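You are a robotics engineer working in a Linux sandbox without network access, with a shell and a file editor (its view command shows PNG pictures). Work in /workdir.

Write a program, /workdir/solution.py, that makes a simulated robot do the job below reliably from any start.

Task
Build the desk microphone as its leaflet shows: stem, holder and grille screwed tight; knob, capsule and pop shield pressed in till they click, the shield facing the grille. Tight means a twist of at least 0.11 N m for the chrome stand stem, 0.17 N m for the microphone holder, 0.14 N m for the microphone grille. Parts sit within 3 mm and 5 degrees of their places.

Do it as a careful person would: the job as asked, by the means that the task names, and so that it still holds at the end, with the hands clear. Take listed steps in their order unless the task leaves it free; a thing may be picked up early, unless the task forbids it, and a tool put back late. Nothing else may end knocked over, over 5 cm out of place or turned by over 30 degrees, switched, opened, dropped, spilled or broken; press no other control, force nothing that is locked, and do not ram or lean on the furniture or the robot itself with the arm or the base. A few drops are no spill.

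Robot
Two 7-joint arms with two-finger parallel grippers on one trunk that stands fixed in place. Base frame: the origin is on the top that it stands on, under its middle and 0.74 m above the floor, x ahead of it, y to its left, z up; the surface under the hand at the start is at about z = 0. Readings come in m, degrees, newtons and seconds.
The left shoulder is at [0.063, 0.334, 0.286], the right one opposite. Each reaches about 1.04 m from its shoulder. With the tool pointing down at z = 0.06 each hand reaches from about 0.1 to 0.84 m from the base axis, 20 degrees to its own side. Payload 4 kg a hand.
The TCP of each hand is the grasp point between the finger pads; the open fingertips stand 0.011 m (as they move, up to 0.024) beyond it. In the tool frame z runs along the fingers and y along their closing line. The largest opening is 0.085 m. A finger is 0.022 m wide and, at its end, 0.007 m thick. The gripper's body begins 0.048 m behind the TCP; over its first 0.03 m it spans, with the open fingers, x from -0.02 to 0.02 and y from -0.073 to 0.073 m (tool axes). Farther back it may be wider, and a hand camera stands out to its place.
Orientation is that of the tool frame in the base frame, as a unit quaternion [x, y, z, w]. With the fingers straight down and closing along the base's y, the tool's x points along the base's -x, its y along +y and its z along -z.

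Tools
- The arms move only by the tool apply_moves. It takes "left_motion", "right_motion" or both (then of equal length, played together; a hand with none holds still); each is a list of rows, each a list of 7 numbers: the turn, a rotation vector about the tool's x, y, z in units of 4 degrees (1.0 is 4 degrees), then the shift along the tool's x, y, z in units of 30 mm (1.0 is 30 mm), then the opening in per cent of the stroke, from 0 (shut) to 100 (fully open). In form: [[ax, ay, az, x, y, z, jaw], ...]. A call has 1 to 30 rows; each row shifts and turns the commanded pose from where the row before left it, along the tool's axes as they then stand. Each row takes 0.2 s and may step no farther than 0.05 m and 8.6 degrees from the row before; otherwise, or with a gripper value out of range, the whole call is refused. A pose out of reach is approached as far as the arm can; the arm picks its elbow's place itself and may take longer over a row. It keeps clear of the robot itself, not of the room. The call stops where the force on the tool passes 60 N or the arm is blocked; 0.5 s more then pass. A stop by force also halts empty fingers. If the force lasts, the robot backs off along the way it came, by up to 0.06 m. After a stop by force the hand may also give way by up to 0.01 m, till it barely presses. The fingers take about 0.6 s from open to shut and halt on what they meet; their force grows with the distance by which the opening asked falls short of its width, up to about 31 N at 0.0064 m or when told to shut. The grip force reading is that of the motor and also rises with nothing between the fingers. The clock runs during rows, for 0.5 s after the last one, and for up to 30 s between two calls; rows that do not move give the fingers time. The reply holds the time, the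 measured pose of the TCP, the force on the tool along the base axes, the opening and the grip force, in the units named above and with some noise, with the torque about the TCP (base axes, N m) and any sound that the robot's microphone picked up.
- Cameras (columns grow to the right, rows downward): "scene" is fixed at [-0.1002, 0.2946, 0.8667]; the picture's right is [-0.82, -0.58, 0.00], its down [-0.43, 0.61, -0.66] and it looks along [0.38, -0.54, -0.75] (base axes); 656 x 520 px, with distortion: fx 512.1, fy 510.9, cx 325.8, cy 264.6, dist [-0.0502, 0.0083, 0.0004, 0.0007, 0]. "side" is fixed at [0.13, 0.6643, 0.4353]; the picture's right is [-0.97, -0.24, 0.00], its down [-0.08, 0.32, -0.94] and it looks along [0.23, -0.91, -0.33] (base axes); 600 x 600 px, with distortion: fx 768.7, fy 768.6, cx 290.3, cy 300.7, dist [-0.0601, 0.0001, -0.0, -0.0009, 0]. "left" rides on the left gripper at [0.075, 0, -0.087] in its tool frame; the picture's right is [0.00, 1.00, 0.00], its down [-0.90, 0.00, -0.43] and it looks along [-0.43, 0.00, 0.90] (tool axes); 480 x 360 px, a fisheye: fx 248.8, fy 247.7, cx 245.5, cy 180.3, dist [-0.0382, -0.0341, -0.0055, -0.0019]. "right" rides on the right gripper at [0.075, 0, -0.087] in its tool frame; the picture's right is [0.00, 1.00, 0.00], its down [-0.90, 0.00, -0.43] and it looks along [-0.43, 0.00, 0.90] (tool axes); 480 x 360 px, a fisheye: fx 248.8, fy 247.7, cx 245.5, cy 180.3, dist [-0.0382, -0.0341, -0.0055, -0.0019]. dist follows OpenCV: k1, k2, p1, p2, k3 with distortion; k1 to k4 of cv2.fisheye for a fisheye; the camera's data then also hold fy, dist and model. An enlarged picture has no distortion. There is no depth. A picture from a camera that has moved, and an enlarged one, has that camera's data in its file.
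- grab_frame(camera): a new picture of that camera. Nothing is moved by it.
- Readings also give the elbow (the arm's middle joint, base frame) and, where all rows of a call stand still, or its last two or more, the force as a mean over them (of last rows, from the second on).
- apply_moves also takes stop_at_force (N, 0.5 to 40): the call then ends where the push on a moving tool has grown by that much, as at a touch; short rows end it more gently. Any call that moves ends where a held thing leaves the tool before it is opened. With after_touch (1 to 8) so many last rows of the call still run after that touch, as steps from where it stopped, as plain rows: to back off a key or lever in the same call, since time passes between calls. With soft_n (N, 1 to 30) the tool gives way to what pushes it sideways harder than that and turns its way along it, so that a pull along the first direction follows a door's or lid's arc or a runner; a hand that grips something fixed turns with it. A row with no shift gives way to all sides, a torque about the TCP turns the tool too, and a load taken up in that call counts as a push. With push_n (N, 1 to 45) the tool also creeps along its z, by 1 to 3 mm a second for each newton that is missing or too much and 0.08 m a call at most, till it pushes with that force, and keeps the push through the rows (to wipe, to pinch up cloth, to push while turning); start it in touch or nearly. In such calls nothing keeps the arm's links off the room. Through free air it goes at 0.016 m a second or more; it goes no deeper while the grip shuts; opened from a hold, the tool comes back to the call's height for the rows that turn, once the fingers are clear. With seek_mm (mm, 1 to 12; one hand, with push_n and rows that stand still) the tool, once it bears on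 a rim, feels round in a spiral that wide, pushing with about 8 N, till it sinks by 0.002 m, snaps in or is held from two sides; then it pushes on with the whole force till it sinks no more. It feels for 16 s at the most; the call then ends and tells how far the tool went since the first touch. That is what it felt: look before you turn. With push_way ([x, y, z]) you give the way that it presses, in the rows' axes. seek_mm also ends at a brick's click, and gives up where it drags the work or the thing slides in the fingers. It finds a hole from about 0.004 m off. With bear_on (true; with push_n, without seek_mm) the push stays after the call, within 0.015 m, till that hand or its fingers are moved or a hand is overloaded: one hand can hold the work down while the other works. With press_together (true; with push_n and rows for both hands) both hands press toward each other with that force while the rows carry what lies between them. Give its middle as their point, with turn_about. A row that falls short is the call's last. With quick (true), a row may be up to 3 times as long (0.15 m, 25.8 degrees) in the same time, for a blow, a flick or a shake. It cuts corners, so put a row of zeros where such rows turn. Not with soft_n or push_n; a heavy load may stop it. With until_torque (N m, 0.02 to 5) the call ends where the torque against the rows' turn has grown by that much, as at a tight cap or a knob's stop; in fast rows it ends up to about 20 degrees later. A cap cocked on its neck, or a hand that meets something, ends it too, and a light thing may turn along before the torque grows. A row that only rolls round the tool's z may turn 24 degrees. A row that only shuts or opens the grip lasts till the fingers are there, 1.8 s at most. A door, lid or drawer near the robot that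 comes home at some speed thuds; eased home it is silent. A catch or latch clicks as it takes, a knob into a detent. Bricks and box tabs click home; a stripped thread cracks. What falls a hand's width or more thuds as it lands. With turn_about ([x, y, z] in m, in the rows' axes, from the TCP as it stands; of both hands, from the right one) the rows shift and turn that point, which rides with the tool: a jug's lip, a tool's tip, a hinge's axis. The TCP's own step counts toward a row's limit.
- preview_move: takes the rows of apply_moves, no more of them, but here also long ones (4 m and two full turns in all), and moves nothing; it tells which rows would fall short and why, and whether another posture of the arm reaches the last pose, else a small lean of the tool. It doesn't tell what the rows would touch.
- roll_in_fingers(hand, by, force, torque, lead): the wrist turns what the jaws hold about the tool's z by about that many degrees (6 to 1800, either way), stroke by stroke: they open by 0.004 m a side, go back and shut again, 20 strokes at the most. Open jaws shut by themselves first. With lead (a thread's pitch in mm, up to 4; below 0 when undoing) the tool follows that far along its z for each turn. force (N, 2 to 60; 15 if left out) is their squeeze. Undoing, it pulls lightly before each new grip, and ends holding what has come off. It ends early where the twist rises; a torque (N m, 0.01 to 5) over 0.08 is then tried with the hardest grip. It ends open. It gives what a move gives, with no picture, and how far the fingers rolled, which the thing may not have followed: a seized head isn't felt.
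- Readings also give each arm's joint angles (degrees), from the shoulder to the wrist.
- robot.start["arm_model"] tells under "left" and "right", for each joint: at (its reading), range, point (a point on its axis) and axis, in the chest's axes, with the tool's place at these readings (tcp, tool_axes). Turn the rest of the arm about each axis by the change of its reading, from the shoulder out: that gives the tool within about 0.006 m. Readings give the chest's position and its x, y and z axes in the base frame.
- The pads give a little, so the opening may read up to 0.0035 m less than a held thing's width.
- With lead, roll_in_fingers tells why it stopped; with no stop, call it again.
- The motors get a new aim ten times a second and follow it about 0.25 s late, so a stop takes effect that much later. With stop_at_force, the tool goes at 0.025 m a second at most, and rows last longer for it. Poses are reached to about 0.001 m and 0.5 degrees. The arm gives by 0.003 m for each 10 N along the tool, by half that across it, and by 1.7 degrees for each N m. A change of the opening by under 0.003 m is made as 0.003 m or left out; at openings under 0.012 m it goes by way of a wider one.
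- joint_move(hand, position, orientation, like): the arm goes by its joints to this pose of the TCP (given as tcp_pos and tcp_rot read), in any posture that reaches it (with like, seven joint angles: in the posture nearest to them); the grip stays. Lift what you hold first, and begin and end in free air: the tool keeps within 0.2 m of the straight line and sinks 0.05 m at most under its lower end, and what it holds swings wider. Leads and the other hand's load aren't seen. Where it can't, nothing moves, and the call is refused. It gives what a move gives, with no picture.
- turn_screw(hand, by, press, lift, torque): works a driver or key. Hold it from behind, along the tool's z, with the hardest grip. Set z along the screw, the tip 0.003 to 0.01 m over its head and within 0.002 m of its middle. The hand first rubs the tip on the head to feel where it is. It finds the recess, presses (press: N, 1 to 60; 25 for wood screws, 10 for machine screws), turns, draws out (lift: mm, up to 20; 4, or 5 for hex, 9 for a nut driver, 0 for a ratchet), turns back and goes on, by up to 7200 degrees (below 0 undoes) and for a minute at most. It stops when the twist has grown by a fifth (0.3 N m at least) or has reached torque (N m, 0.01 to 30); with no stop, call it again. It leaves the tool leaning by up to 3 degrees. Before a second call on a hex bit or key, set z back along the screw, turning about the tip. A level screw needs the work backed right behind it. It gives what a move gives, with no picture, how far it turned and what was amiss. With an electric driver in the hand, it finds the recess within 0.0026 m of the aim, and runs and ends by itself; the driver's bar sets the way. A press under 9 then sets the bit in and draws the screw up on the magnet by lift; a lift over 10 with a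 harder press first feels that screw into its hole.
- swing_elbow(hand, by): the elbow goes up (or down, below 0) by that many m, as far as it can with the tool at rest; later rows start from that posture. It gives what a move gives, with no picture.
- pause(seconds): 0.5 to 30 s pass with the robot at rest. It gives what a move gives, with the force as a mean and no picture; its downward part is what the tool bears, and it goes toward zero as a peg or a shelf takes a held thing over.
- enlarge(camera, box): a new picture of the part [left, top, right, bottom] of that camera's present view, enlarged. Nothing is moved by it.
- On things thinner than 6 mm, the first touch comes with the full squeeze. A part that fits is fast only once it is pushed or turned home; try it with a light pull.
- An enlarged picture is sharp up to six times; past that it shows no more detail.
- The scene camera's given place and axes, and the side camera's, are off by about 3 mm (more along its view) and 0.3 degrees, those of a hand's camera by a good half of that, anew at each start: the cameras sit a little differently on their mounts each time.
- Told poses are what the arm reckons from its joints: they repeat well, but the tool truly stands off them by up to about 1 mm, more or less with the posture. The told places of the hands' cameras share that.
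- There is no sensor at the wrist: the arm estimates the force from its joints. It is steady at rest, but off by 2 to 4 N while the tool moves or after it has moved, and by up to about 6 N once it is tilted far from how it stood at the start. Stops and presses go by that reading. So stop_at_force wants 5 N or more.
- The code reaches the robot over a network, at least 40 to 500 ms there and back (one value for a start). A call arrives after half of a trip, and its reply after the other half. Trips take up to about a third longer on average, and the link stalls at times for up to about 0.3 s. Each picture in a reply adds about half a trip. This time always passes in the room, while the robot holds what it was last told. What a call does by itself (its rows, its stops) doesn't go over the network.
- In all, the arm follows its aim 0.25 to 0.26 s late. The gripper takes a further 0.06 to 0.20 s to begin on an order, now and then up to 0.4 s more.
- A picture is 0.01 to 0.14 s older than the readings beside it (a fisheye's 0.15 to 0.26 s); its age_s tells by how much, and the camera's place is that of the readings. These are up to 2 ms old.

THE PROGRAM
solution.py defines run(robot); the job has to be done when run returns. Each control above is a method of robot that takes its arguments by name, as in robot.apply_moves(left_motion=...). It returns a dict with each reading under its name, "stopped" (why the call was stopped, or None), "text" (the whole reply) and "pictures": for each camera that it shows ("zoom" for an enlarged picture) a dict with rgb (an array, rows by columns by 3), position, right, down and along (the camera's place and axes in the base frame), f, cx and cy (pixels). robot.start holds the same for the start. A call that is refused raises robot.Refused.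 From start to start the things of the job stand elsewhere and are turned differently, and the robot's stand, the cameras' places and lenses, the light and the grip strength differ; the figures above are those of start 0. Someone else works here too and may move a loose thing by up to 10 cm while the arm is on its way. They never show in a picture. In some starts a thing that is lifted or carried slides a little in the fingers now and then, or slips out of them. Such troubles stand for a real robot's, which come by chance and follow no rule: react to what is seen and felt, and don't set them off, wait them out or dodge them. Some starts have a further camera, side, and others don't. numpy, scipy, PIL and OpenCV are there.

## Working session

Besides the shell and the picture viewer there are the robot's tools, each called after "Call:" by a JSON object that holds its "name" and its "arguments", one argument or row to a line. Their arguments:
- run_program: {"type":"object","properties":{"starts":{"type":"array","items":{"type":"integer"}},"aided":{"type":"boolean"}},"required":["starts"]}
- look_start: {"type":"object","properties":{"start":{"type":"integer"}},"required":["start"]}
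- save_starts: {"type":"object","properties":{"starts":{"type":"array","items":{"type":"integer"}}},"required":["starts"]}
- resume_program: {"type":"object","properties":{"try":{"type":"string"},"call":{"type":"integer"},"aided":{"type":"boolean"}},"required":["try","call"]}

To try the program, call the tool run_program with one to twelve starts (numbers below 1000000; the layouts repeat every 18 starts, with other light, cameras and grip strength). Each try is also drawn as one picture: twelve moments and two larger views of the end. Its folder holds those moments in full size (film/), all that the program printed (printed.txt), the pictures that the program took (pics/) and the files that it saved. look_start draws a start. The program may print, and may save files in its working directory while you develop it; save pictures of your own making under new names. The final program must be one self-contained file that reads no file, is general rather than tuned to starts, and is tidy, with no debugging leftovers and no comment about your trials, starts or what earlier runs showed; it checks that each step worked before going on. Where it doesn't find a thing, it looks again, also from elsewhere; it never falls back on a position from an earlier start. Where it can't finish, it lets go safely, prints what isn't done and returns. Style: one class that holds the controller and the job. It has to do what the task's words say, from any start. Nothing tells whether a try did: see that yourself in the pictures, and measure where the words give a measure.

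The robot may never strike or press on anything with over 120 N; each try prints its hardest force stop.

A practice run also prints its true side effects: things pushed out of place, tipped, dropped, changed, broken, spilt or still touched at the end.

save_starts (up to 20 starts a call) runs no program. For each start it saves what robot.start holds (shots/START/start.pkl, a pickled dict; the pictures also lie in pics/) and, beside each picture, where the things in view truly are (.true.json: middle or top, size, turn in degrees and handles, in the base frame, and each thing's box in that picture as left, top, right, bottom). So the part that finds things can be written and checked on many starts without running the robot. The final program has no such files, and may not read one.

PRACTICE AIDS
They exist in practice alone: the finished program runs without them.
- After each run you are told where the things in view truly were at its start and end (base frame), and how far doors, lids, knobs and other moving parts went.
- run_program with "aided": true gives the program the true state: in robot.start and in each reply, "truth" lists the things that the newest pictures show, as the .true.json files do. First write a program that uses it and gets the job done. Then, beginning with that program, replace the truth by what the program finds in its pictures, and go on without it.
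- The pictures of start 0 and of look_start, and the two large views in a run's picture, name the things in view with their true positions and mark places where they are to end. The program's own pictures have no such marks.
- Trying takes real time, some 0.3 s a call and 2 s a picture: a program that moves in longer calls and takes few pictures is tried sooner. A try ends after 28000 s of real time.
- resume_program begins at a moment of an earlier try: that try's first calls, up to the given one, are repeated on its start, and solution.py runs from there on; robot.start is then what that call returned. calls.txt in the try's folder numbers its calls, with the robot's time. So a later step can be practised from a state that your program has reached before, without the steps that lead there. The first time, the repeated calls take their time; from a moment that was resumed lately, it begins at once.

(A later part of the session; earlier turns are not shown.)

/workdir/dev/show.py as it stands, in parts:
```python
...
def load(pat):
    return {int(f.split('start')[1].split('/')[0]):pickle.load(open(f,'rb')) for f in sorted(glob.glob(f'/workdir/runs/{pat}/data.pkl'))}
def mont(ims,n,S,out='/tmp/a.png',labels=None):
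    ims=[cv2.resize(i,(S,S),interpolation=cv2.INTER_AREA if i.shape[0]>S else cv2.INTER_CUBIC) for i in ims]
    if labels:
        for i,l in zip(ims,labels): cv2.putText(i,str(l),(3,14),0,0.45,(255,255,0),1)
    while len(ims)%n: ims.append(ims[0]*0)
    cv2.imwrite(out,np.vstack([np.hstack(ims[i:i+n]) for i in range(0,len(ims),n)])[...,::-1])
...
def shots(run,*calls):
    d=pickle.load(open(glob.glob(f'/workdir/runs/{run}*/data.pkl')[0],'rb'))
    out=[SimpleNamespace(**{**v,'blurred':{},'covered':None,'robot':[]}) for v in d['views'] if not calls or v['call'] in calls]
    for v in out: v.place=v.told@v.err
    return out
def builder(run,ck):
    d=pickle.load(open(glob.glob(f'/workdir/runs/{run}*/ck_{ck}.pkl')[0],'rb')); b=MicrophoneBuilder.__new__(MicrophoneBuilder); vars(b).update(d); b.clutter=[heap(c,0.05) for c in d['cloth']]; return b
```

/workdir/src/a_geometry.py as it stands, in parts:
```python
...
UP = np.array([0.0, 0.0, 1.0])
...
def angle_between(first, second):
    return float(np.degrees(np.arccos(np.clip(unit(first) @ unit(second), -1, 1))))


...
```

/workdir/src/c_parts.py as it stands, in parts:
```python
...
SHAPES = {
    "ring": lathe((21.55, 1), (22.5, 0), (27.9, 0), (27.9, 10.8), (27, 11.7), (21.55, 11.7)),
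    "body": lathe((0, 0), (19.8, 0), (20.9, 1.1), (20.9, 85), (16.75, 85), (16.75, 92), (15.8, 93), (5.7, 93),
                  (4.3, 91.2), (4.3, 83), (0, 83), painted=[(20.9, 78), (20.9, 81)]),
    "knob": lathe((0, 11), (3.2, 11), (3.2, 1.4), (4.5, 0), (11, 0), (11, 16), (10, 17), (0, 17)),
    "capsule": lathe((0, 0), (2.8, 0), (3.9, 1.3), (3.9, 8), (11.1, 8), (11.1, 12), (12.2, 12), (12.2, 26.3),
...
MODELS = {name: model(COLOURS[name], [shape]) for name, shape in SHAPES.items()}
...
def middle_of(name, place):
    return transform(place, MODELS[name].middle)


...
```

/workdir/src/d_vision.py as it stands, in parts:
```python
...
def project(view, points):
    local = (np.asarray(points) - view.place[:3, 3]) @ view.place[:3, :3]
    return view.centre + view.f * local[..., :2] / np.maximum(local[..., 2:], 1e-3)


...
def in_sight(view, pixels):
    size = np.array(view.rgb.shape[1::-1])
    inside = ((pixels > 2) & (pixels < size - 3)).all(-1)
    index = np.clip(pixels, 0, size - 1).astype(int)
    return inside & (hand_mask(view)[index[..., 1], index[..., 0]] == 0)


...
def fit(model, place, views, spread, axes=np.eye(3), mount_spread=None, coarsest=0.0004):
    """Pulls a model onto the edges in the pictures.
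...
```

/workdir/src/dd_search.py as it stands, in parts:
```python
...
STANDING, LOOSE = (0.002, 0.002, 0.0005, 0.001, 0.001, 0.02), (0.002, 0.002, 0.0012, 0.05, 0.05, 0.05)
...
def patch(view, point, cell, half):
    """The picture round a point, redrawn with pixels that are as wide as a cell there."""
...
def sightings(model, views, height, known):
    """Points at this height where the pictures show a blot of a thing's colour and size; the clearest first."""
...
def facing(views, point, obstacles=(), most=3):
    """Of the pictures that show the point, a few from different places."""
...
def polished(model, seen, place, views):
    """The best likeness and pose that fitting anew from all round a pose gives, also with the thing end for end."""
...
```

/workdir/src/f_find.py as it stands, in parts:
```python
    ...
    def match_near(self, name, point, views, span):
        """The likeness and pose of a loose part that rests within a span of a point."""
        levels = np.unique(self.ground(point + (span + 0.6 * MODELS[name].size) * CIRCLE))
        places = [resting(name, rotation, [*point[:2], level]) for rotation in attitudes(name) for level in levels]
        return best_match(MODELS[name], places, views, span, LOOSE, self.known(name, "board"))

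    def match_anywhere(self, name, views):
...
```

```bash
cd /workdir; ls shots | tr '\n' ' '; ls shots/6 shots/6/pics; cat /tmp/t14.py; cat > /tmp/u1.py <<'E'
import sys; sys.path.insert(0,'/workdir/dev')
from show import *
import json
for f in glob.glob('/workdir/shots/6/pics/*scene*.true.json'):
    t=json.load(open(f)); 
    for e in (t if isinstance(t,list) else t.get('things',t)): print(e['name'], e.get('centre',e.get('middle')))
vs=shots('016_start6')
print([(v.call,v.tag) for v in vs[:70]])
E
python3 /tmp/u1.py
```

```text
0 1 10 11 12 13 14 15 16 17 2 3 4 5 6 7 8 9 shots/6:
pics
start.pkl

shots/6/pics:
000_left.json
000_left.png
000_left.true.json
000_right.json
000_right.png
000_right.true.json
000_scene.json
000_scene.png
000_scene.true.json
000_side.json
000_side.png
000_side.true.json
# offline: survey + planning on saved data
import sys,time; sys.path.insert(0,'/workdir/dev')
from show import *
D=load('00[78]*'); E=pickle.load(open('/workdir/dev/err.pkl','rb')); half=int(sys.argv[1]); out={}
for s,d in list(D.items())[half::2]:
    b=MicrophoneBuilder(SimpleNamespace(start=pickle.load(open(f'/workdir/shots/{s%18}/start.pkl','rb')))); T=d['truth']; V=views(d,'survey'); t0=time.time()
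    for v in V: v.robot=b.robot_solids(v.hand,True)+[box(pose((0.2,-0.66 if v.hand=='left' else 0.66,0.4)),(-0.09,-0.09,-0.02),(0.09,0.09,0.1))]
    b.overview=lambda way:V; b.calibrate=lambda h:b.base_for.update({h:shifted(b.things['base'],(0,0,0.012-b.things['base'][2,3]))}); b.survey(); line=f'{s}: {time.time()-t0:.0f}s '
    for n in ['shield',*SHAPES]:
        if n not in b.things: line+=f'{n} MISSING | '; continue
        P=b.things[n]; e=np.linalg.norm(middle_of(n,P)-T[n]['centre'])*1000; dt=angle_between(P[:3,2],UP)-T[n]['tilt']
        if e>7 or abs(dt)>7: line+=f'{n} {e:.0f} {dt:.0f} | '
    print(line,len(b.clutter),flush=True); out[s]=b.things,[c.corners for c in b.clutter]
pickle.dump(out,open(f'/tmp/things{half}.pkl','wb'))
teal microphone body [0.127, 0.0, 0.021]
orange channel ring [0.129, -0.132, 0.006]
chrome stand stem [0.21, 0.145, 0.021]
microphone holder [0.25, 0.242, 0.035]
gold capsule [0.314, -0.211, 0.026]
microphone grille [0.309, -0.325, 0.033]
orange gain knob [0.258, -0.262, 0.021]
pop shield [0.377, -0.282, 0.129]
microphone leaflet [0.594, -0.062, 0.133]
microphone base [0.335, -0.05, 0.028]
microphone board [0.32, -0.05, 0.013]
[(4, 'survey'), (5, 'survey'), (6, 'survey'), (7, 'survey'), (10, 'survey'), (11, 'survey'), (12, 'survey'), (13, 'survey'), (19, 'survey'), (20, 'survey'), (21, 'survey'), (22, 'survey'), (25, 'survey'), (26, 'survey'), (27, 'survey'), (28, 'survey'), (32, 'survey'), (35, 'survey'), (38, 'survey'), (46, 'survey'), (49, 'survey'), (52, 'survey'), (58, 'knob'), (59, 'knob'), (64, 'knob'), (65, 'knob'), (69, 'knob'), (77, 'knob'), (82, 'knob'), (83, 'knob'), (99, 'knob'), (106, 'stem'), (107, 'stem'), (110, 'stem'), (111, 'stem'), (114, 'survey'), (115, 'survey'), (116, 'survey'), (117, 'survey'), (120, 'survey'), (121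, 'survey'), (122, 'survey'), (123, 'survey'), (129, 'survey'), (130, 'survey'), (131, 'survey'), (132, 'survey'), (135, 'survey'), (136, 'survey'), (137, 'survey'), (138, 'survey'), (143, 'stem'), (144, 'stem'), (149, 'stem'), (150, 'stem'), (155, 'stem'), (156, 'stem'), (159, 'survey'), (160, 'survey'), (161, 'survey'), (162, 'survey'), (165, 'survey'), (166, 'survey'), (167, 'survey'), (168, 'survey'), (172, 'survey'), (173, 'survey'), (174, 'survey'), (175, 'survey'), (178, 'survey')]
```

```bash
cd /workdir; cat > /tmp/u2.py <<'E'
import sys; sys.path.insert(0,'/workdir/dev')
from show import *
b=builder('016_start6','survey')
vs=[v for v in shots('016_start6') if v.call<=28]
P=np.array([0.21,0.145,0.021])
ims=[]
for v in vs:
    p=project(v,P)
    if in_sight(v,p[None])[0]:
        ims.append(patch(v,P,0.0005,120).rgb)
print(len(ims), vs[0].rgb.shape)
vs2=[v for v in shots('016_start6') if v.call in (106,143,149,155)]
mont(ims+[v.rgb for v in vs2],4,260)
known=b.known('stem','board','wall')
for m in (known,b.known('stem','board','wall','base')):
    pts=sightings(MODELS['stem'],vs,0.006+0.7*0.0105,m)
    print(np.array(pts)[:14,:2].T)
sh=facing(vs,P,b.known('stem','board','wall','base'))
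print(len(sh), b.match_near('stem',P,sh,0.03))
E
python3 /tmp/u2.py
```

```text
2 (480, 480, 3)
[[-0.024 -0.018  0.21   0.635  0.014  0.066  0.436  0.553  0.379  0.193  0.256  0.109  0.253  0.255]
 [ 0.03  -0.021  0.144  0.576 -0.037  0.287  0.58   0.595 -0.304  0.581  0.568  0.316  0.1   -0.193]]
[[-0.024 -0.018  0.36   0.289  0.292  0.32   0.373  0.21   0.35   0.331  0.635  0.252  0.329  0.404]
 [ 0.03  -0.021  0.015 -0.098  0.008 -0.123 -0.114  0.144 -0.128 -0.063  0.576 -0.093 -0.03   0.006]]
2 (0.3830994633064446, array([[-0.182, -0.843,  0.506,  0.193],
       [-0.1  , -0.496, -0.862,  0.172],
       [ 0.978, -0.208,  0.007,  0.018],
       [ 0.   ,  0.   ,  0.   ,  1.   ]]))
```

View /tmp/a.png

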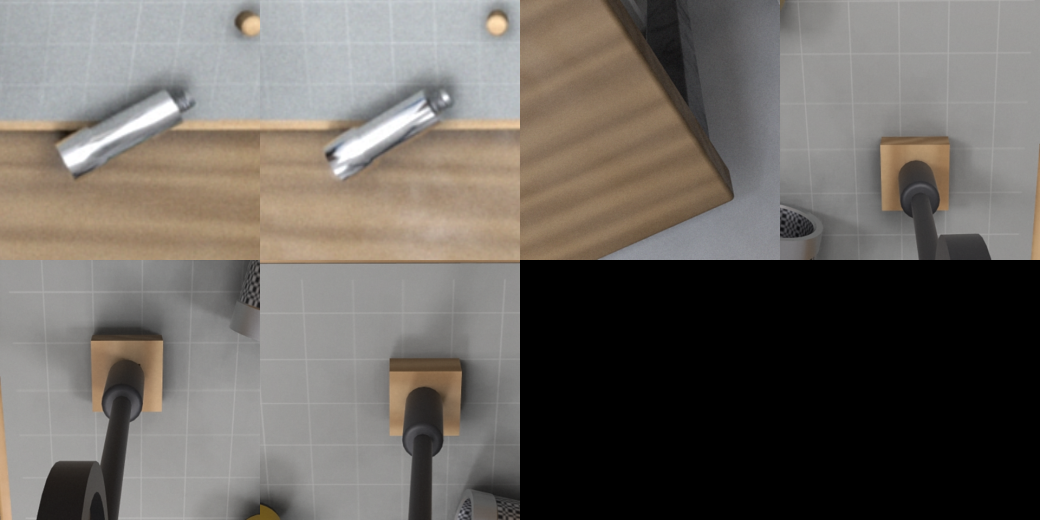

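```bash
cd /workdir; cat > /tmp/u3.py <<'E'
import sys,time; sys.path.insert(0,'/workdir/dev')
from show import *
b=builder('016_start6','survey')
for lo,hi in ((0,28),(112,140),(157,182)):
  vs=[v for v in shots('016_start6') if lo<=v.call<=hi and v.tag=='survey']
  name='stem'; blinds=b.known(name,'board','wall','base')
  for point in sightings(MODELS[name], vs, 0.006 + 0.7 * SHAPES[name].radius, b.known(name,'board','wall'))[:6]:
    shown=facing(vs,point,blinds)
    if shown:
        t=time.time(); s,p=b.match_near(name,point,shown,0.012+0.5*MODELS[name].size); t1=time.time()
        if p is None: print(point,'none'); continue
        s2,p2=polished(MODELS[name],s,p,shown)
        print(point,len(shown),'%.2f'%s,middle_of(name,p),'tilt %.0f'%angle_between(p[:3,2],UP),'| %.2f'%s2,middle_of(name,p2),'%.1f %.1f s'%(t1-t,time.time()-t1))
  print()
E
python3 /tmp/u3.py
```

```text
[-0.024  0.03   0.013] 2 0.24 [-0.013  0.023  0.017] tilt 76 | 0.24 [-0.013  0.023  0.017] 0.5 1.9 s
[-0.018 -0.021  0.013] 2 0.28 [ 0.01 -0.    0.01] tilt 88 | 0.28 [ 0.01 -0.    0.01] 0.4 1.8 s
[0.21  0.144 0.013] 2 0.34 [0.212 0.147 0.012] tilt 88 | 0.41 [0.208 0.144 0.016] 0.7 3.8 s
[0.635 0.576 0.013] 1 0.35 [0.642 0.575 0.032] tilt 3 | 0.53 [0.649 0.583 0.037] 0.2 1.3 s
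[ 0.014 -0.037  0.013] 2 0.26 [ 0.018 -0.008  0.019] tilt 72 | 0.34 [0.032 0.002 0.037] 0.4 5.7 s
[0.066 0.287 0.013] 2 0.13 [0.061 0.292 0.012] tilt 97 | 0.14 [0.066 0.29  0.017] 0.4 3.5 s

[-0.021 -0.024  0.013] 2 0.28 [ 0.008 -0.     0.011] tilt 88 | 0.28 [ 0.008 -0.     0.011] 0.4 1.8 s
[-0.018  0.03   0.013] 2 0.27 [0.006 0.019 0.01 ] tilt 90 | 0.31 [0.016 0.021 0.022] 0.5 5.2 s
[0.207 0.143 0.013] 2 0.32 [0.215 0.148 0.021] tilt 89 | 0.40 [0.21  0.145 0.023] 0.6 3.8 s
[ 0.003 -0.042  0.013] 2 0.25 [ 0.014 -0.014  0.019] tilt 70 | 0.32 [0.022 0.001 0.029] 0.5 5.9 s
[0.437 0.586 0.013] 1 0.22 [0.429 0.605 0.019] tilt 68 | 0.22 [0.429 0.605 0.019] 0.2 0.9 s

[-0.024 -0.021  0.013] 2 0.27 [0.007 0.    0.01 ] tilt 89 | 0.27 [0.007 0.    0.01 ] 0.4 1.7 s
[-0.025  0.034  0.013] 2 0.26 [0.004 0.018 0.011] tilt 90 | 0.26 [0.004 0.018 0.011] 0.5 1.9 s
[0.211 0.139 0.013] 2 0.32 [0.216 0.149 0.022] tilt 90 | 0.40 [0.21  0.145 0.023] 0.7 3.7 s
[ 0.007 -0.041  0.013] 2 0.27 [ 0.014 -0.021  0.019] tilt 77 | 0.28 [ 0.022 -0.019  0.028] 0.4 3.5 s
[0.438 0.586 0.013] 1 0.20 [0.429 0.606 0.019] tilt 68 | 0.20 [0.429 0.606 0.019] 0.2 0.8 s
```

```bash
cd /workdir; cat > /tmp/u4.py <<'E'
import sys,time,json; sys.path.insert(0,'/workdir/dev')
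from show import *
b=builder('016_start6','survey')
for lo,hi in ((0,28),(112,140),(157,182)):
  vs=[v for v in shots('016_start6') if lo<=v.call<=hi and v.tag=='survey']
  s,p=b.match_anywhere('shield',vs); print('%.2f'%s,middle_of('shield',p))
for s in range(18):
    t={}
    for f in glob.glob(f'/workdir/shots/{s}/pics/*.true.json'):
        j=json.load(open(f)); t.update({e['name'].split()[-1]:e for e in (j if isinstance(j,list) else j['things'])})
    B=np.array(t['board']['centre'])
    print(s,B[:2],'%.0f'%t['board']['yaw'], 'sh',(np.array(t['shield']['centre'])-B)[:2] if 'shield' in t else '', t['shield']['yaw'], t['shield']['tilt'], ' '.join('%s(%d,%d)t%d'%(n[:2],*(1000*(np.array(t[n]['centre'])-B))[:2],t[n].get('tilt',0)) for n in ('knob','stem','holder','body','ring','capsule','grille') if n in t))
E
python3 /tmp/u4.py; cat runs/016_start8/log.txt | cut -c1-200 | tail -22; cat runs/016_start11/log.txt | cut -c1-200 | tail -22;  cat runs/016_start17/log.txt | cut -c1-200 | tail -32
```

```text
0.56 [ 0.377 -0.284  0.129]
0.53 [ 0.379 -0.282  0.129]
0.52 [ 0.379 -0.282  0.128]
0 [ 0.32 -0.15] -90 sh [ 0.057 -0.232] -90.0 2 kn(133,-188)t0 st(131,-43)t91 ho(-109,242)t0 bo(-138,75)t0 ri(-220,106)t0 ca(-52,-323)t0 gr(-151,-231)t90
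1 [0.32 0.  ] -90 sh [ 0.057 -0.232] -90.0 2 kn(-158,-154)t0 st(-165,146)t91 ho(-15,244)t0 bo(-55,325)t0 ri(124,261)t20 ca(26,-315)t0 gr(149,-129)t180
2 [ 0.32 -0.05] -90 sh [ 0.057 -0.232] -90.0 2 kn(19,-330)t0 st(103,-129)t90 ho(-12,156)t0 bo(-178,249)t90 ri(-126,104)t19 ca(132,-220)t0 gr(-144,-213)t90
3 [0.32 0.  ] -90 sh [ 0.057 -0.232] -90.0 2 kn(72,-298)t0 st(74,289)t90 ho(-38,207)t0 bo(-4,116)t0 ri(60,125)t0 ca(-135,-234)t0 gr(61,-137)t90
4 [0.27 0.  ] -90 sh [ 0.057 -0.232] -90.0 2 kn(-160,-152)t0 st(157,-35)t90 ho(-4,227)t0 bo(-140,123)t0 ri(102,199)t0 ca(145,-160)t90 gr(-77,-170)t90
5 [ 0.27 -0.05] -90 sh [ 0.057 -0.232] -90.0 2 kn(11,-181)t0 st(-17,329)t83 ho(-146,-22)t0 bo(-183,209)t90 ri(44,217)t0 ca(107,-256)t0 gr(-95,-248)t90
6 [ 0.32 -0.05] -90 sh [ 0.057 -0.232] -90.0 2 kn(-62,-212)t0 st(-110,195)t90 ho(-70,292)t0 bo(-193,50)t90 ri(-191,-82)t0 ca(-6,-160)t0 gr(-11,-275)t90
7 [0.32 0.  ] -90 sh [ 0.057 -0.232] -90.0 2 kn(-14,-296)t0 st(-103,242)t90 ho(-77,353)t90 bo(-167,168)t0 ri(-111,-42)t0 ca(-152,-227)t0 gr(-94,-200)t90
8 [0.32 0.  ] -90 sh [ 0.057 -0.232] -90.0 2 kn(-34,-316)t0 st(-42,267)t90 ho(-136,-5)t2 bo(-107,257)t0 ri(-118,155)t25 ca(112,-256)t0 gr(-105,-212)t90
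9 [ 0.32 -0.15] -90 sh [ 0.057 -0.232] -90.0 2 kn(-104,-219)t0 st(-131,176)t108 ho(-111,249)t0 bo(-182,-71)t90 ri(35,237)t0 ca(-161,-184)t0 gr(59,-360)t90
10 [ 0.27 -0.15] -90 sh [ 0.057 -0.232] -90.0 2 kn(-4,-329)t180 st(150,-114)t91 ho(-144,225)t0 bo(-14,135)t0 ri(-194,-67)t0 ca(-92,-278)t0 gr(-99,-179)t89
11 [ 0.32 -0.05] -90 sh [ 0.057 -0.232] -90.0 2 kn(141,-194)t0 st(17,174)t90 ho(-84,271)t0 bo(-137,27)t0 ri(-196,119)t0 ca(-3,-191)t0 gr(-93,-212)t90
12 [0.27 0.05] -90 sh [ 0.058 -0.229] -89.0 3 kn(16,-313)t0 st(-166,-122)t90 ho(-143,85)t0 bo(-71,168)t0 ri(-17,366)t0 ca(94,-165)t0 gr(-50,-282)t90
13 [ 0.32 -0.05] -90 sh [ 0.057 -0.232] -90.0 2 kn(45,-298)t0 st(143,157)t90 ho(-97,251)t0 bo(72,226)t0 ri(-12,240)t0 ca(-45,-162)t0 gr(204,-307)t90
14 [0.27 0.  ] -90 sh [ 0.057 -0.232] -90.0 2 kn(-20,-210)t0 st(-170,185)t90 ho(-160,-20)t0 bo(43,261)t0 ri(-103,287)t23 ca(-87,-228)t0 gr(81,-140)t90
15 [0.32 0.  ] -90 sh [ 0.057 -0.232] -90.0 2 kn(-27,-276)t0 st(-161,66)t91 ho(-138,136)t2 bo(169,244)t90 ri(-4,291)t0 ca(-143,-148)t0 gr(-50,-177)t90
16 [0.32 0.  ] -90 sh [ 0.057 -0.232] -90.0 2 kn(-61,-287)t0 st(-143,-109)t91 ho(32,293)t0 bo(167,339)t90 ri(-171,235)t0 ca(147,-162)t90 gr(-152,-198)t90
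17 [0.32 0.05] -90 sh [ 0.057 -0.232] -90.0 2 kn(-29,-323)t0 st(140,85)t90 ho(43,275)t0 bo(-7,190)t0 ri(-95,157)t0 ca(106,-209)t0 gr(-45,-192)t90
  File "solution.py", line 1740, in run
    script(b, resumed)
    ~~~~~~^^^^^^^^^^^^
  File "solution.py", line 1751, in script
    b.fit_part(name)
    ~~~~~~~~~~^^^^^^
  File "solution.py", line 1662, in fit_part
    hand = self.fetch(name)
  File "solution.py", line 1573, in fetch
    plan = self.pick(name)
  File "solution.py", line 1723, in pick
    r = super().pick(*a, **k); self.note('picked', r and (r.hand, r.tilt, r.width, r.opening)); return r
  File "solution.py", line 1500, in pick
    self.take(plan.hand, name, plan.grip, plan.width)
    ~~~~~~~~~^^^^^^^^^^^^^^^^^^^^^^^^^^^^^^^^^^^^^^^^
  File "solution.py", line 1517, in take
    require(-0.005 < self.width(hand) - width < 0.003, f"the pads did not close on the {name}")
    ~~~~~~~^^^^^^^^^^^^^^^^^^^^^^^^^^^^^^^^^^^^^^^^^^^^^^^^^^^^^^^^^^^^^^^^^^^^^^^^^^^^^^^^^^^^
  File "solution.py", line 1007, in require
    raise RuntimeError(otherwise)
RuntimeError: the pads did not close on the ring

    ~~~~~~^^^^^^^^^^^^
  File "solution.py", line 1751, in script
    b.fit_part(name)
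    ~~~~~~~~~~^^^^^^
  File "solution.py", line 1662, in fit_part
    hand = self.fetch(name)
  File "solution.py", line 1577, in fetch
    self.set_down(plan.hand, plan.tilt)
    ~~~~~~~~~~~~~^^^^^^^^^^^^^^^^^^^^^^
  File "solution.py", line 1556, in set_down
    self.check_load(hand)
    ~~~~~~~~~~~~~~~^^^^^^
  File "solution.py", line 1716, in check_load
    super().check_load(hand); l = self.load[hand]
    ~~~~~~~~~~~~~~~~~~^^^^^^
  File "solution.py", line 1530, in check_load
    require(self.load[hand], f"the {load.name} slipped out of the fingers")
    ~~~~~~~^^^^^^^^^^^^^^^^^^^^^^^^^^^^^^^^^^^^^^^^^^^^^^^^^^^^^^^^^^^^^^^^
  File "solution.py", line 1007, in require
    raise RuntimeError(otherwise)
RuntimeError: the stem slipped out of the fingers

[199 434s] roll_in_fingers {'hand': 'left', 'by': 720, 'lead': 2.0, 'force': 15, 'torque': 0.1595} STOP: the twist at the wrist rose to the torque asked for []
[199 434s] rolled 350.0 4 [334.9  51.   85.7]
[199 434s] done [ 1.17 -1.37  0.62]
[203 438s] ck stem
[212 451s] examine holder True seen 0.79 [363.35 326.27  34.91] tilt 0.0
[229 475s] load holder seen 0.75 foot [-1.09  0.26 42.52] axis [0.13 0.14] moved 0.80 mm 0.2 deg w 50.4
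[229 475s] picked ('left', None, 0.051, 0.063)
[229 475s] ck holderheld
[235 483s] load holder seen 0.77 foot [-1.12  0.25 42.54] axis [0.13 0.19] moved 0.04 mm 0.0 deg w 50.4
[236 483s] seat holder [0.21 0.3  0.  ] seen 0.54
[244 494s] ck holderover
[245 496s] apply_moves {'stop_at_force': 5} STOP: stopped in row 5 (left hand): the force on the tool changed by as much as was asked []
[246 497s] entered [-0.55 -0.63  7.25] [2.0, -2.1, -1.0]
[247 522s] roll_in_fingers {'hand': 'left', 'by': 720, 'lead': 2.0, 'force': 15, 'torque': 0.2465} STOP: the grip shut on nothing []
[247 522s] rolled 270.0 2 [337.9  57.  136.2]
[247 522s] Traceback (most recent call last):
  File "solution.py", line 1740, in run
    script(b, resumed)
    ~~~~~~^^^^^^^^^^^^
  File "solution.py", line 1751, in script
    b.fit_part(name)
    ~~~~~~~~~~^^^^^^
  File "solution.py", line 1672, in fit_part
    self.screw(hand, name)
    ~~~~~~~~~~^^^^^^^^^^^^
  File "solution.py", line 1659, in screw
    require("torque asked for" in (reply["stopped"] or ""), f"the {name} does not come tight")
    ~~~~~~~^^^^^^^^^^^^^^^^^^^^^^^^^^^^^^^^^^^^^^^^^^^^^^^^^^^^^^^^^^^^^^^^^^^^^^^^^^^^^^^^^^^
  File "solution.py", line 1007, in require
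    raise RuntimeError(otherwise)
RuntimeError: the holder does not come tight
```

```bash
cd /workdir; grep -v "^ " runs/016_start11/log.txt | cut -c1-200 | tail -9; echo; grep -v "^ " runs/016_start8/log.txt | cut -c1-200 | tail -42; echo;  grep -v "^ " runs/016_start17/log.txt | cut -c1-200 | head -24
cat > /tmp/u5.py <<'E'
import sys; sys.path.insert(0,'/workdir/dev')
from show import *
vs=shots('016_start8')[-5:]
v11=shots('016_start11')[-3:]
mont([v.rgb for v in vs+v11],4,320,labels=[v.call for v in vs+v11])
E
python3 /tmp/u5.py
```

```text
[112 188s] ck knob
[121 200s] examine stem True seen 0.46 [337.39 123.72  21.52] tilt 90.1
[136 229s] load stem seen 0.56 foot [-16.82   0.2   40.88] axis [40.54 -0.02] moved 0.52 mm 0.0 deg w 18.7
[136 229s] picked ('right', 0, 0.018, 0.03)
[137 231s] apply_moves {} STOP:  ['heard: thud']
[138 231s] joint_move {'hand': 'right'} STOP: stopped (right hand): the held thing left the tool []
[144 242s] Traceback (most recent call last):
RuntimeError: the stem slipped out of the fingers


[241 392s] ck stemheld
[245 398s] load stem seen 0.50 foot [-0.24  0.12 54.19] axis [-0.12  0.09] moved 0.10 mm 0.0 deg w 18.4
[246 398s] seat stem [-1.62 -0.21  0.  ] seen 0.76
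[248 402s] ck stemover
[249 404s] apply_moves {'stop_at_force': 5} STOP: stopped in row 7 (right hand): the force on the tool changed by as much as was asked []
[250 405s] entered [ 0.06 -0.61  4.51] [0.4, -1.1, 1.2]
[251 453s] roll_in_fingers {'hand': 'right', 'by': 720, 'lead': 2.0, 'force': 15, 'torque': 0.1595} STOP:  []
[251 453s] rolled 720.0 5 [334.7   0.9  87.5]
[252 491s] roll_in_fingers {'hand': 'right', 'by': 720, 'lead': 2.0, 'force': 15, 'torque': 0.1595} STOP: the twist at the wrist rose to the torque asked for []
[252 491s] rolled 322.0 4 [334.4   1.   85.1]
[252 491s] done [-0.04 -0.31 -1.09]
[256 494s] ck stem
[265 506s] examine holder True seen 0.79 [182.97  -4.48  23.28] tilt 0.0
[277 524s] load holder seen 0.70 foot [ 1.11  0.33 42.53] axis [-1.33 -0.3 ] moved 1.42 mm 1.3 deg w 49.6
[277 524s] picked ('right', None, 0.051, 0.063)
[277 524s] ck holderheld
[280 527s] load holder seen 0.73 foot [ 1.12  0.42 42.56] axis [-1.31 -0.45] moved 0.10 mm 0.1 deg w 49.6
[281 527s] seat holder [-0.16 -0.13  0.  ] seen 0.56
[283 531s] ck holderover
[284 532s] apply_moves {'stop_at_force': 5} STOP: stopped in row 5 (right hand): the force on the tool changed by as much as was asked []
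[285 533s] entered [ 0.56 -0.29  4.32] [-1.2, 0.8, 2.7]
[286 596s] roll_in_fingers {'hand': 'right', 'by': 720, 'lead': 2.0, 'force': 15, 'torque': 0.2465} STOP:  []
[286 596s] rolled 720.0 6 [334.8   0.6 131.1]
[287 637s] roll_in_fingers {'hand': 'right', 'by': 720, 'lead': 2.0, 'force': 15, 'torque': 0.2465} STOP: the twist at the wrist rose to the torque asked for []
[287 637s] rolled 353.0 5 [334.7   0.5 130.6]
[287 637s] done [ 0.86 -0.49  1.02]
[291 641s] ck holder
[300 653s] examine body True seen 0.48 [212.28 257.39  58.98] tilt 0.0
[317 673s] load body seen 0.77 foot [-0.85  0.52 81.69] axis [ 0.1  -0.32] moved 1.42 mm 0.4 deg w 41.6
[317 673s] picked ('right', None, 0.042, 0.054000000000000006)
[317 673s] ck bodyheld
[321 679s] load body seen 0.77 foot [-0.81  0.62 81.9 ] axis [-0.03 -0.38] moved 0.24 mm 0.1 deg w 41.6
[322 679s] seat body [0.14 0.   0.  ] seen 0.71
[324 682s] ck bodyover
[325 686s] apply_moves {'stop_at_force': 5} STOP: stopped in row 16 (right hand): the force on the tool changed by as much as was asked []
[326 688s] entered [0.39 0.31 0.1 ] [-0.8, -1.8, -0.6]
[326 688s] done [0.39 0.31 0.1 ]
[330 691s] ck body
[340 703s] examine ring True seen 0.76 [200.15 155.49  17.4 ] tilt 24.1
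[349 720s] Traceback (most recent call last):
RuntimeError: the pads did not close on the ring


[54 123s] ck survey
[67 145s] examine knob True seen 0.73 [ 291.88 -271.3     8.28] tilt 0.0
[84 168s] load knob seen 0.75 foot [ 1.35  0.32 26.  ] axis [0.54 0.02] moved 1.66 mm 0.6 deg w 21.6
[84 168s] picked ('left', None, 0.022, 0.034)
[84 168s] ck knobheld
[90 178s] load knob seen 0.79 foot [ 1.38  0.33 24.24] axis [0.44 0.03] moved 1.76 mm 0.1 deg w 21.6
[91 178s] seat knob [0.63 0.34 0.  ] seen 0.70
[99 188s] ck knobover
[100 190s] apply_moves {'stop_at_force': 5} STOP: stopped in row 4 (left hand): the force on the tool changed by as much as was asked []
[101 191s] entered [0.24 0.32 8.77] [-0.9, -2.1, 1.8]
[102 196s] apply_moves {'push_n': 10, 'seek_mm': 3} STOP: stopped in row 6 (left hand): it sank and bears again, or is held from two sides []
[102 196s] sought [-0.36 -0.78  1.17] [0.8, -1.3, 1.3]
[103 198s] pressed 12 [293.7  -0.7  59.6] [-0.8, 1.1, 11.9]
[104 200s] apply_moves {'push_n': 18} STOP:  ['heard: snap']
[104 200s] pressed 18 [293.5  -0.6  58.5] [-1.9, 2.8, 18.9]
[107 203s] done [-0.26 -1.08 -0.23]
[111 207s] ck knob
[120 220s] examine stem True seen 0.42 [460.23 136.38   9.2 ] tilt 90.3
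[137 255s] load stem seen 0.29 foot [16.93 -0.12 41.19] axis [-40.42  -0.15] moved 0.98 mm 0.2 deg w 18.8
[137 255s] picked ('right', 0, 0.018, 0.03)
[146 270s] load stem seen 0.40 foot [18.55  0.07 48.14] axis [-39.91  -0.21] moved 7.14 mm 0.7 deg w 18.3
[167 304s] examine stem True seen 0.45 [ 251.02 -298.07   31.3 ] tilt 0.0
[179 322s] load stem seen 0.32 foot [ 0.95  0.25 53.55] axis [0.13 0.08] moved 1.44 mm 0.1 deg w 18.8
[179 322s] picked ('left', None, 0.018, 0.03)
```

View /tmp/a.png

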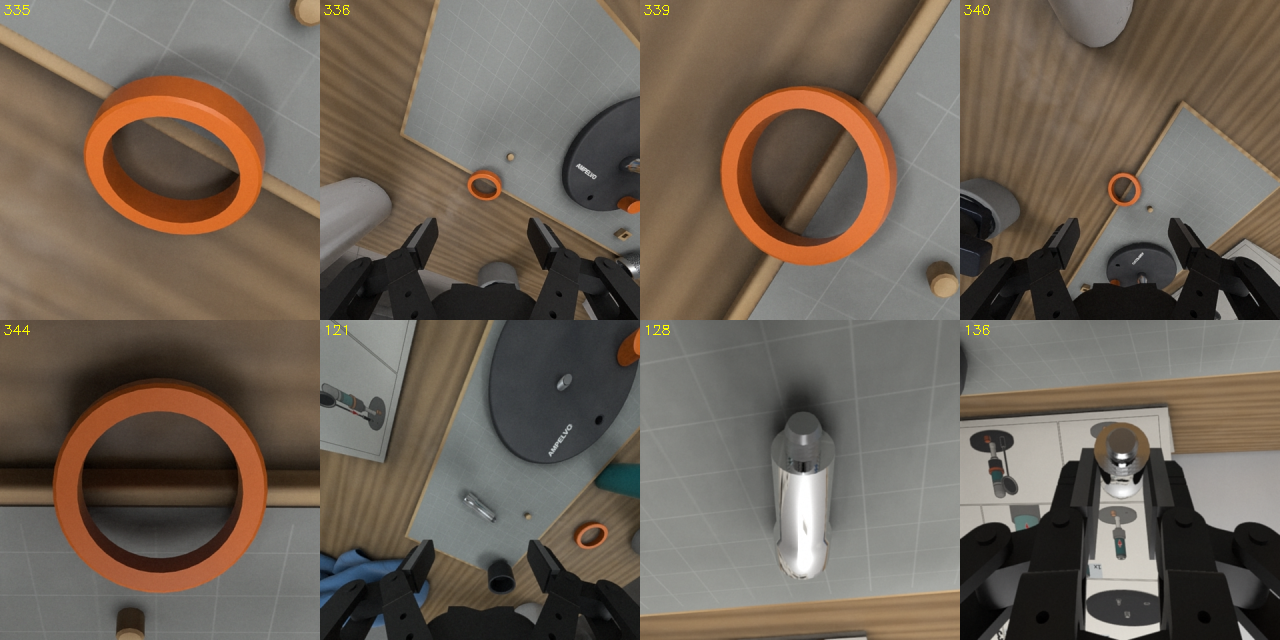

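```bash
cd /workdir; python3 - <<'E'
import re
t=open('runs/016_start8/full.txt').read()
bl=re.split(r'\n(?=\d+ [a-z_]+ \{)',t)
for b in bl[-8:]:
    L=b.split('\n'); print(L[0][:100]); print('   ',' | '.join(l for l in L[1:] if any(k in l for k in('tcp_pos','tcp_rot','ft_force','width','grasp','stopped')) )[:420])
E
cat > /tmp/u6.py <<'E'
import sys; sys.path.insert(0,'/workdir/dev')
from show import *
v=shots('016_start8',344)[0]
b=builder('016_start8','body'); P=b.things['ring']; print(P); P=fit(MODELS['ring'],P,[v]+shots('016_start8',335,339),LOOSE); print(P, middle_of('ring',P)); print(v.tool, v.opening)
print(b.things['board'])
E
python3 /tmp/u6.py
```

```text
342 joint_move {'hand': 'right'} time: 710.9
    left_tcp_pos: [0.1998, 0.6595, 0.3996] | left_tcp_rot: [1.0, -0.001, 0.001, 0.001] | left_ft_force: [-0.1, -1.0, -2.5] | left_gripper_width: 0.0296 | left_grasp_force: 0.1 | right_tcp_pos: [0.1932, 0.1554, 0.1017] | right_tcp_rot: [-0.003, 0.978, 0.0, 0.207] | right_ft_force: [0.1, -1.4, 1.1] | right_gripper_width: 0.0684 | right_grasp_force: 0.0
343 pause {'seconds': 0.5} time: 711.9
    left_tcp_pos: [0.1998, 0.6595, 0.3997] | left_tcp_rot: [1.0, -0.001, 0.001, 0.001] | left_ft_force: [-0.2, -1.1, -2.4] | left_gripper_width: 0.0296 | left_grasp_force: 0.0 | right_tcp_pos: [0.1933, 0.1554, 0.102] | right_tcp_rot: [-0.002, 0.978, 0.0, 0.207] | right_ft_force: [0.1, -1.4, 1.0] | right_gripper_width: 0.0684 | right_grasp_force: 0.0
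344 enlarge {'camera': 'right'} 3.86 times; it has an f, cx and cy of its own
    
345 apply_moves {} time: 712.8
    left_tcp_pos: [0.1998, 0.6595, 0.3996] | left_tcp_rot: [1.0, -0.001, 0.001, 0.001] | left_ft_force: [0.0, -1.0, -2.4] | left_gripper_width: 0.0296 | left_grasp_force: 0.0 | right_tcp_pos: [0.1934, 0.1554, 0.1019] | right_tcp_rot: [-0.002, 0.978, 0.001, 0.207] | right_ft_force: [0.1, -1.5, 1.0] | right_gripper_width: 0.0684 | right_grasp_force: 0.0
346 apply_moves {'stop_at_force': 8} time: 716.2
    left_tcp_pos: [0.1999, 0.6595, 0.3996] | left_tcp_rot: [1.0, -0.001, 0.001, 0.001] | left_ft_force: [-0.1, -1.1, -2.4] | left_gripper_width: 0.0296 | left_grasp_force: 0.1 | right_tcp_pos: [0.1931, 0.1554, 0.032] | right_tcp_rot: [-0.002, 0.978, 0.0, 0.207] | right_ft_force: [0.0, 0.4, -0.2] | right_gripper_width: 0.0684 | right_grasp_force: 0.1
347 pause {'seconds': 0.5} time: 717.2
    left_tcp_pos: [0.1999, 0.6595, 0.3996] | left_tcp_rot: [1.0, -0.001, 0.001, 0.001] | left_ft_force: [-0.2, -1.0, -2.4] | left_gripper_width: 0.0296 | left_grasp_force: 0.1 | right_tcp_pos: [0.1934, 0.1553, 0.0321] | right_tcp_rot: [-0.002, 0.978, 0.0, 0.207] | right_ft_force: [-0.3, 0.2, 0.1] | right_gripper_width: 0.0684 | right_grasp_force: 0.2
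348 apply_moves {} time: 718.5
    left_tcp_pos: [0.1999, 0.6595, 0.3997] | left_tcp_rot: [1.0, -0.001, 0.001, 0.001] | left_ft_force: [-0.1, -1.2, -2.4] | left_gripper_width: 0.0296 | left_grasp_force: 0.0 | right_tcp_pos: [0.1923, 0.1561, 0.033] | right_tcp_rot: [-0.003, 0.978, 0.001, 0.207] | right_ft_force: [-2.9, 0.5, 5.1] | right_gripper_width: 0.0 | right_grasp_force: 22.9
349 pause {'seconds': 0.5} time: 719.6
    left_tcp_pos: [0.1998, 0.6595, 0.3997] | left_tcp_rot: [1.0, -0.001, 0.001, 0.001] | left_ft_force: [-0.1, -1.1, -2.5] | left_gripper_width: 0.0296 | left_grasp_force: 0.0 | right_tcp_pos: [0.1923, 0.1561, 0.033] | right_tcp_rot: [-0.003, 0.978, 0.001, 0.207] | right_ft_force: [-2.9, 0.5, 5.1] | right_gripper_width: 0.0 | right_grasp_force: 23.1
[[ 0.767  0.489 -0.415  0.2  ]
 [-0.536  0.844  0.004  0.157]
 [ 0.352  0.219  0.91   0.011]
 [ 0.     0.     0.     1.   ]]
[[ 0.772  0.489 -0.407  0.202]
 [-0.536  0.844 -0.002  0.155]
 [ 0.343  0.22   0.913  0.012]
 [ 0.     0.     0.     1.   ]] [0.2   0.155 0.017]
[[-0.914 -0.004  0.405  0.193]
 [-0.004  1.     0.001  0.156]
 [-0.405 -0.001 -0.914  0.103]
 [ 0.     0.     0.     1.   ]] 0.0684
[[ 1.    -0.001  0.     0.32 ]
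 [ 0.001  1.     0.     0.001]
 [-0.     0.     1.     0.   ]
 [ 0.     0.     0.     1.   ]]
```

```bash
cd /workdir; python3 - <<'E'
import cv2
a=cv2.imread('runs/016_start8/film.png'); print(a.shape)
cv2.imwrite('/tmp/a.png',a[600:])
E
ls runs/016_start8/film; tail -5 runs/016_start8/calls.txt | cut -c1-200
```

```text
(1000, 1280, 3)
00_0s.png
01_25s.png
02_63s.png
03_91s.png
04_120s.png
05_152s.png
06_201s.png
07_249s.png
08_313s.png
09_387s.png
10_596s.png
11_720s.png
345 712.8 s apply_moves
346 716.2 s apply_moves
347 717.2 s pause
348 718.5 s apply_moves
349 719.6 s pause
```

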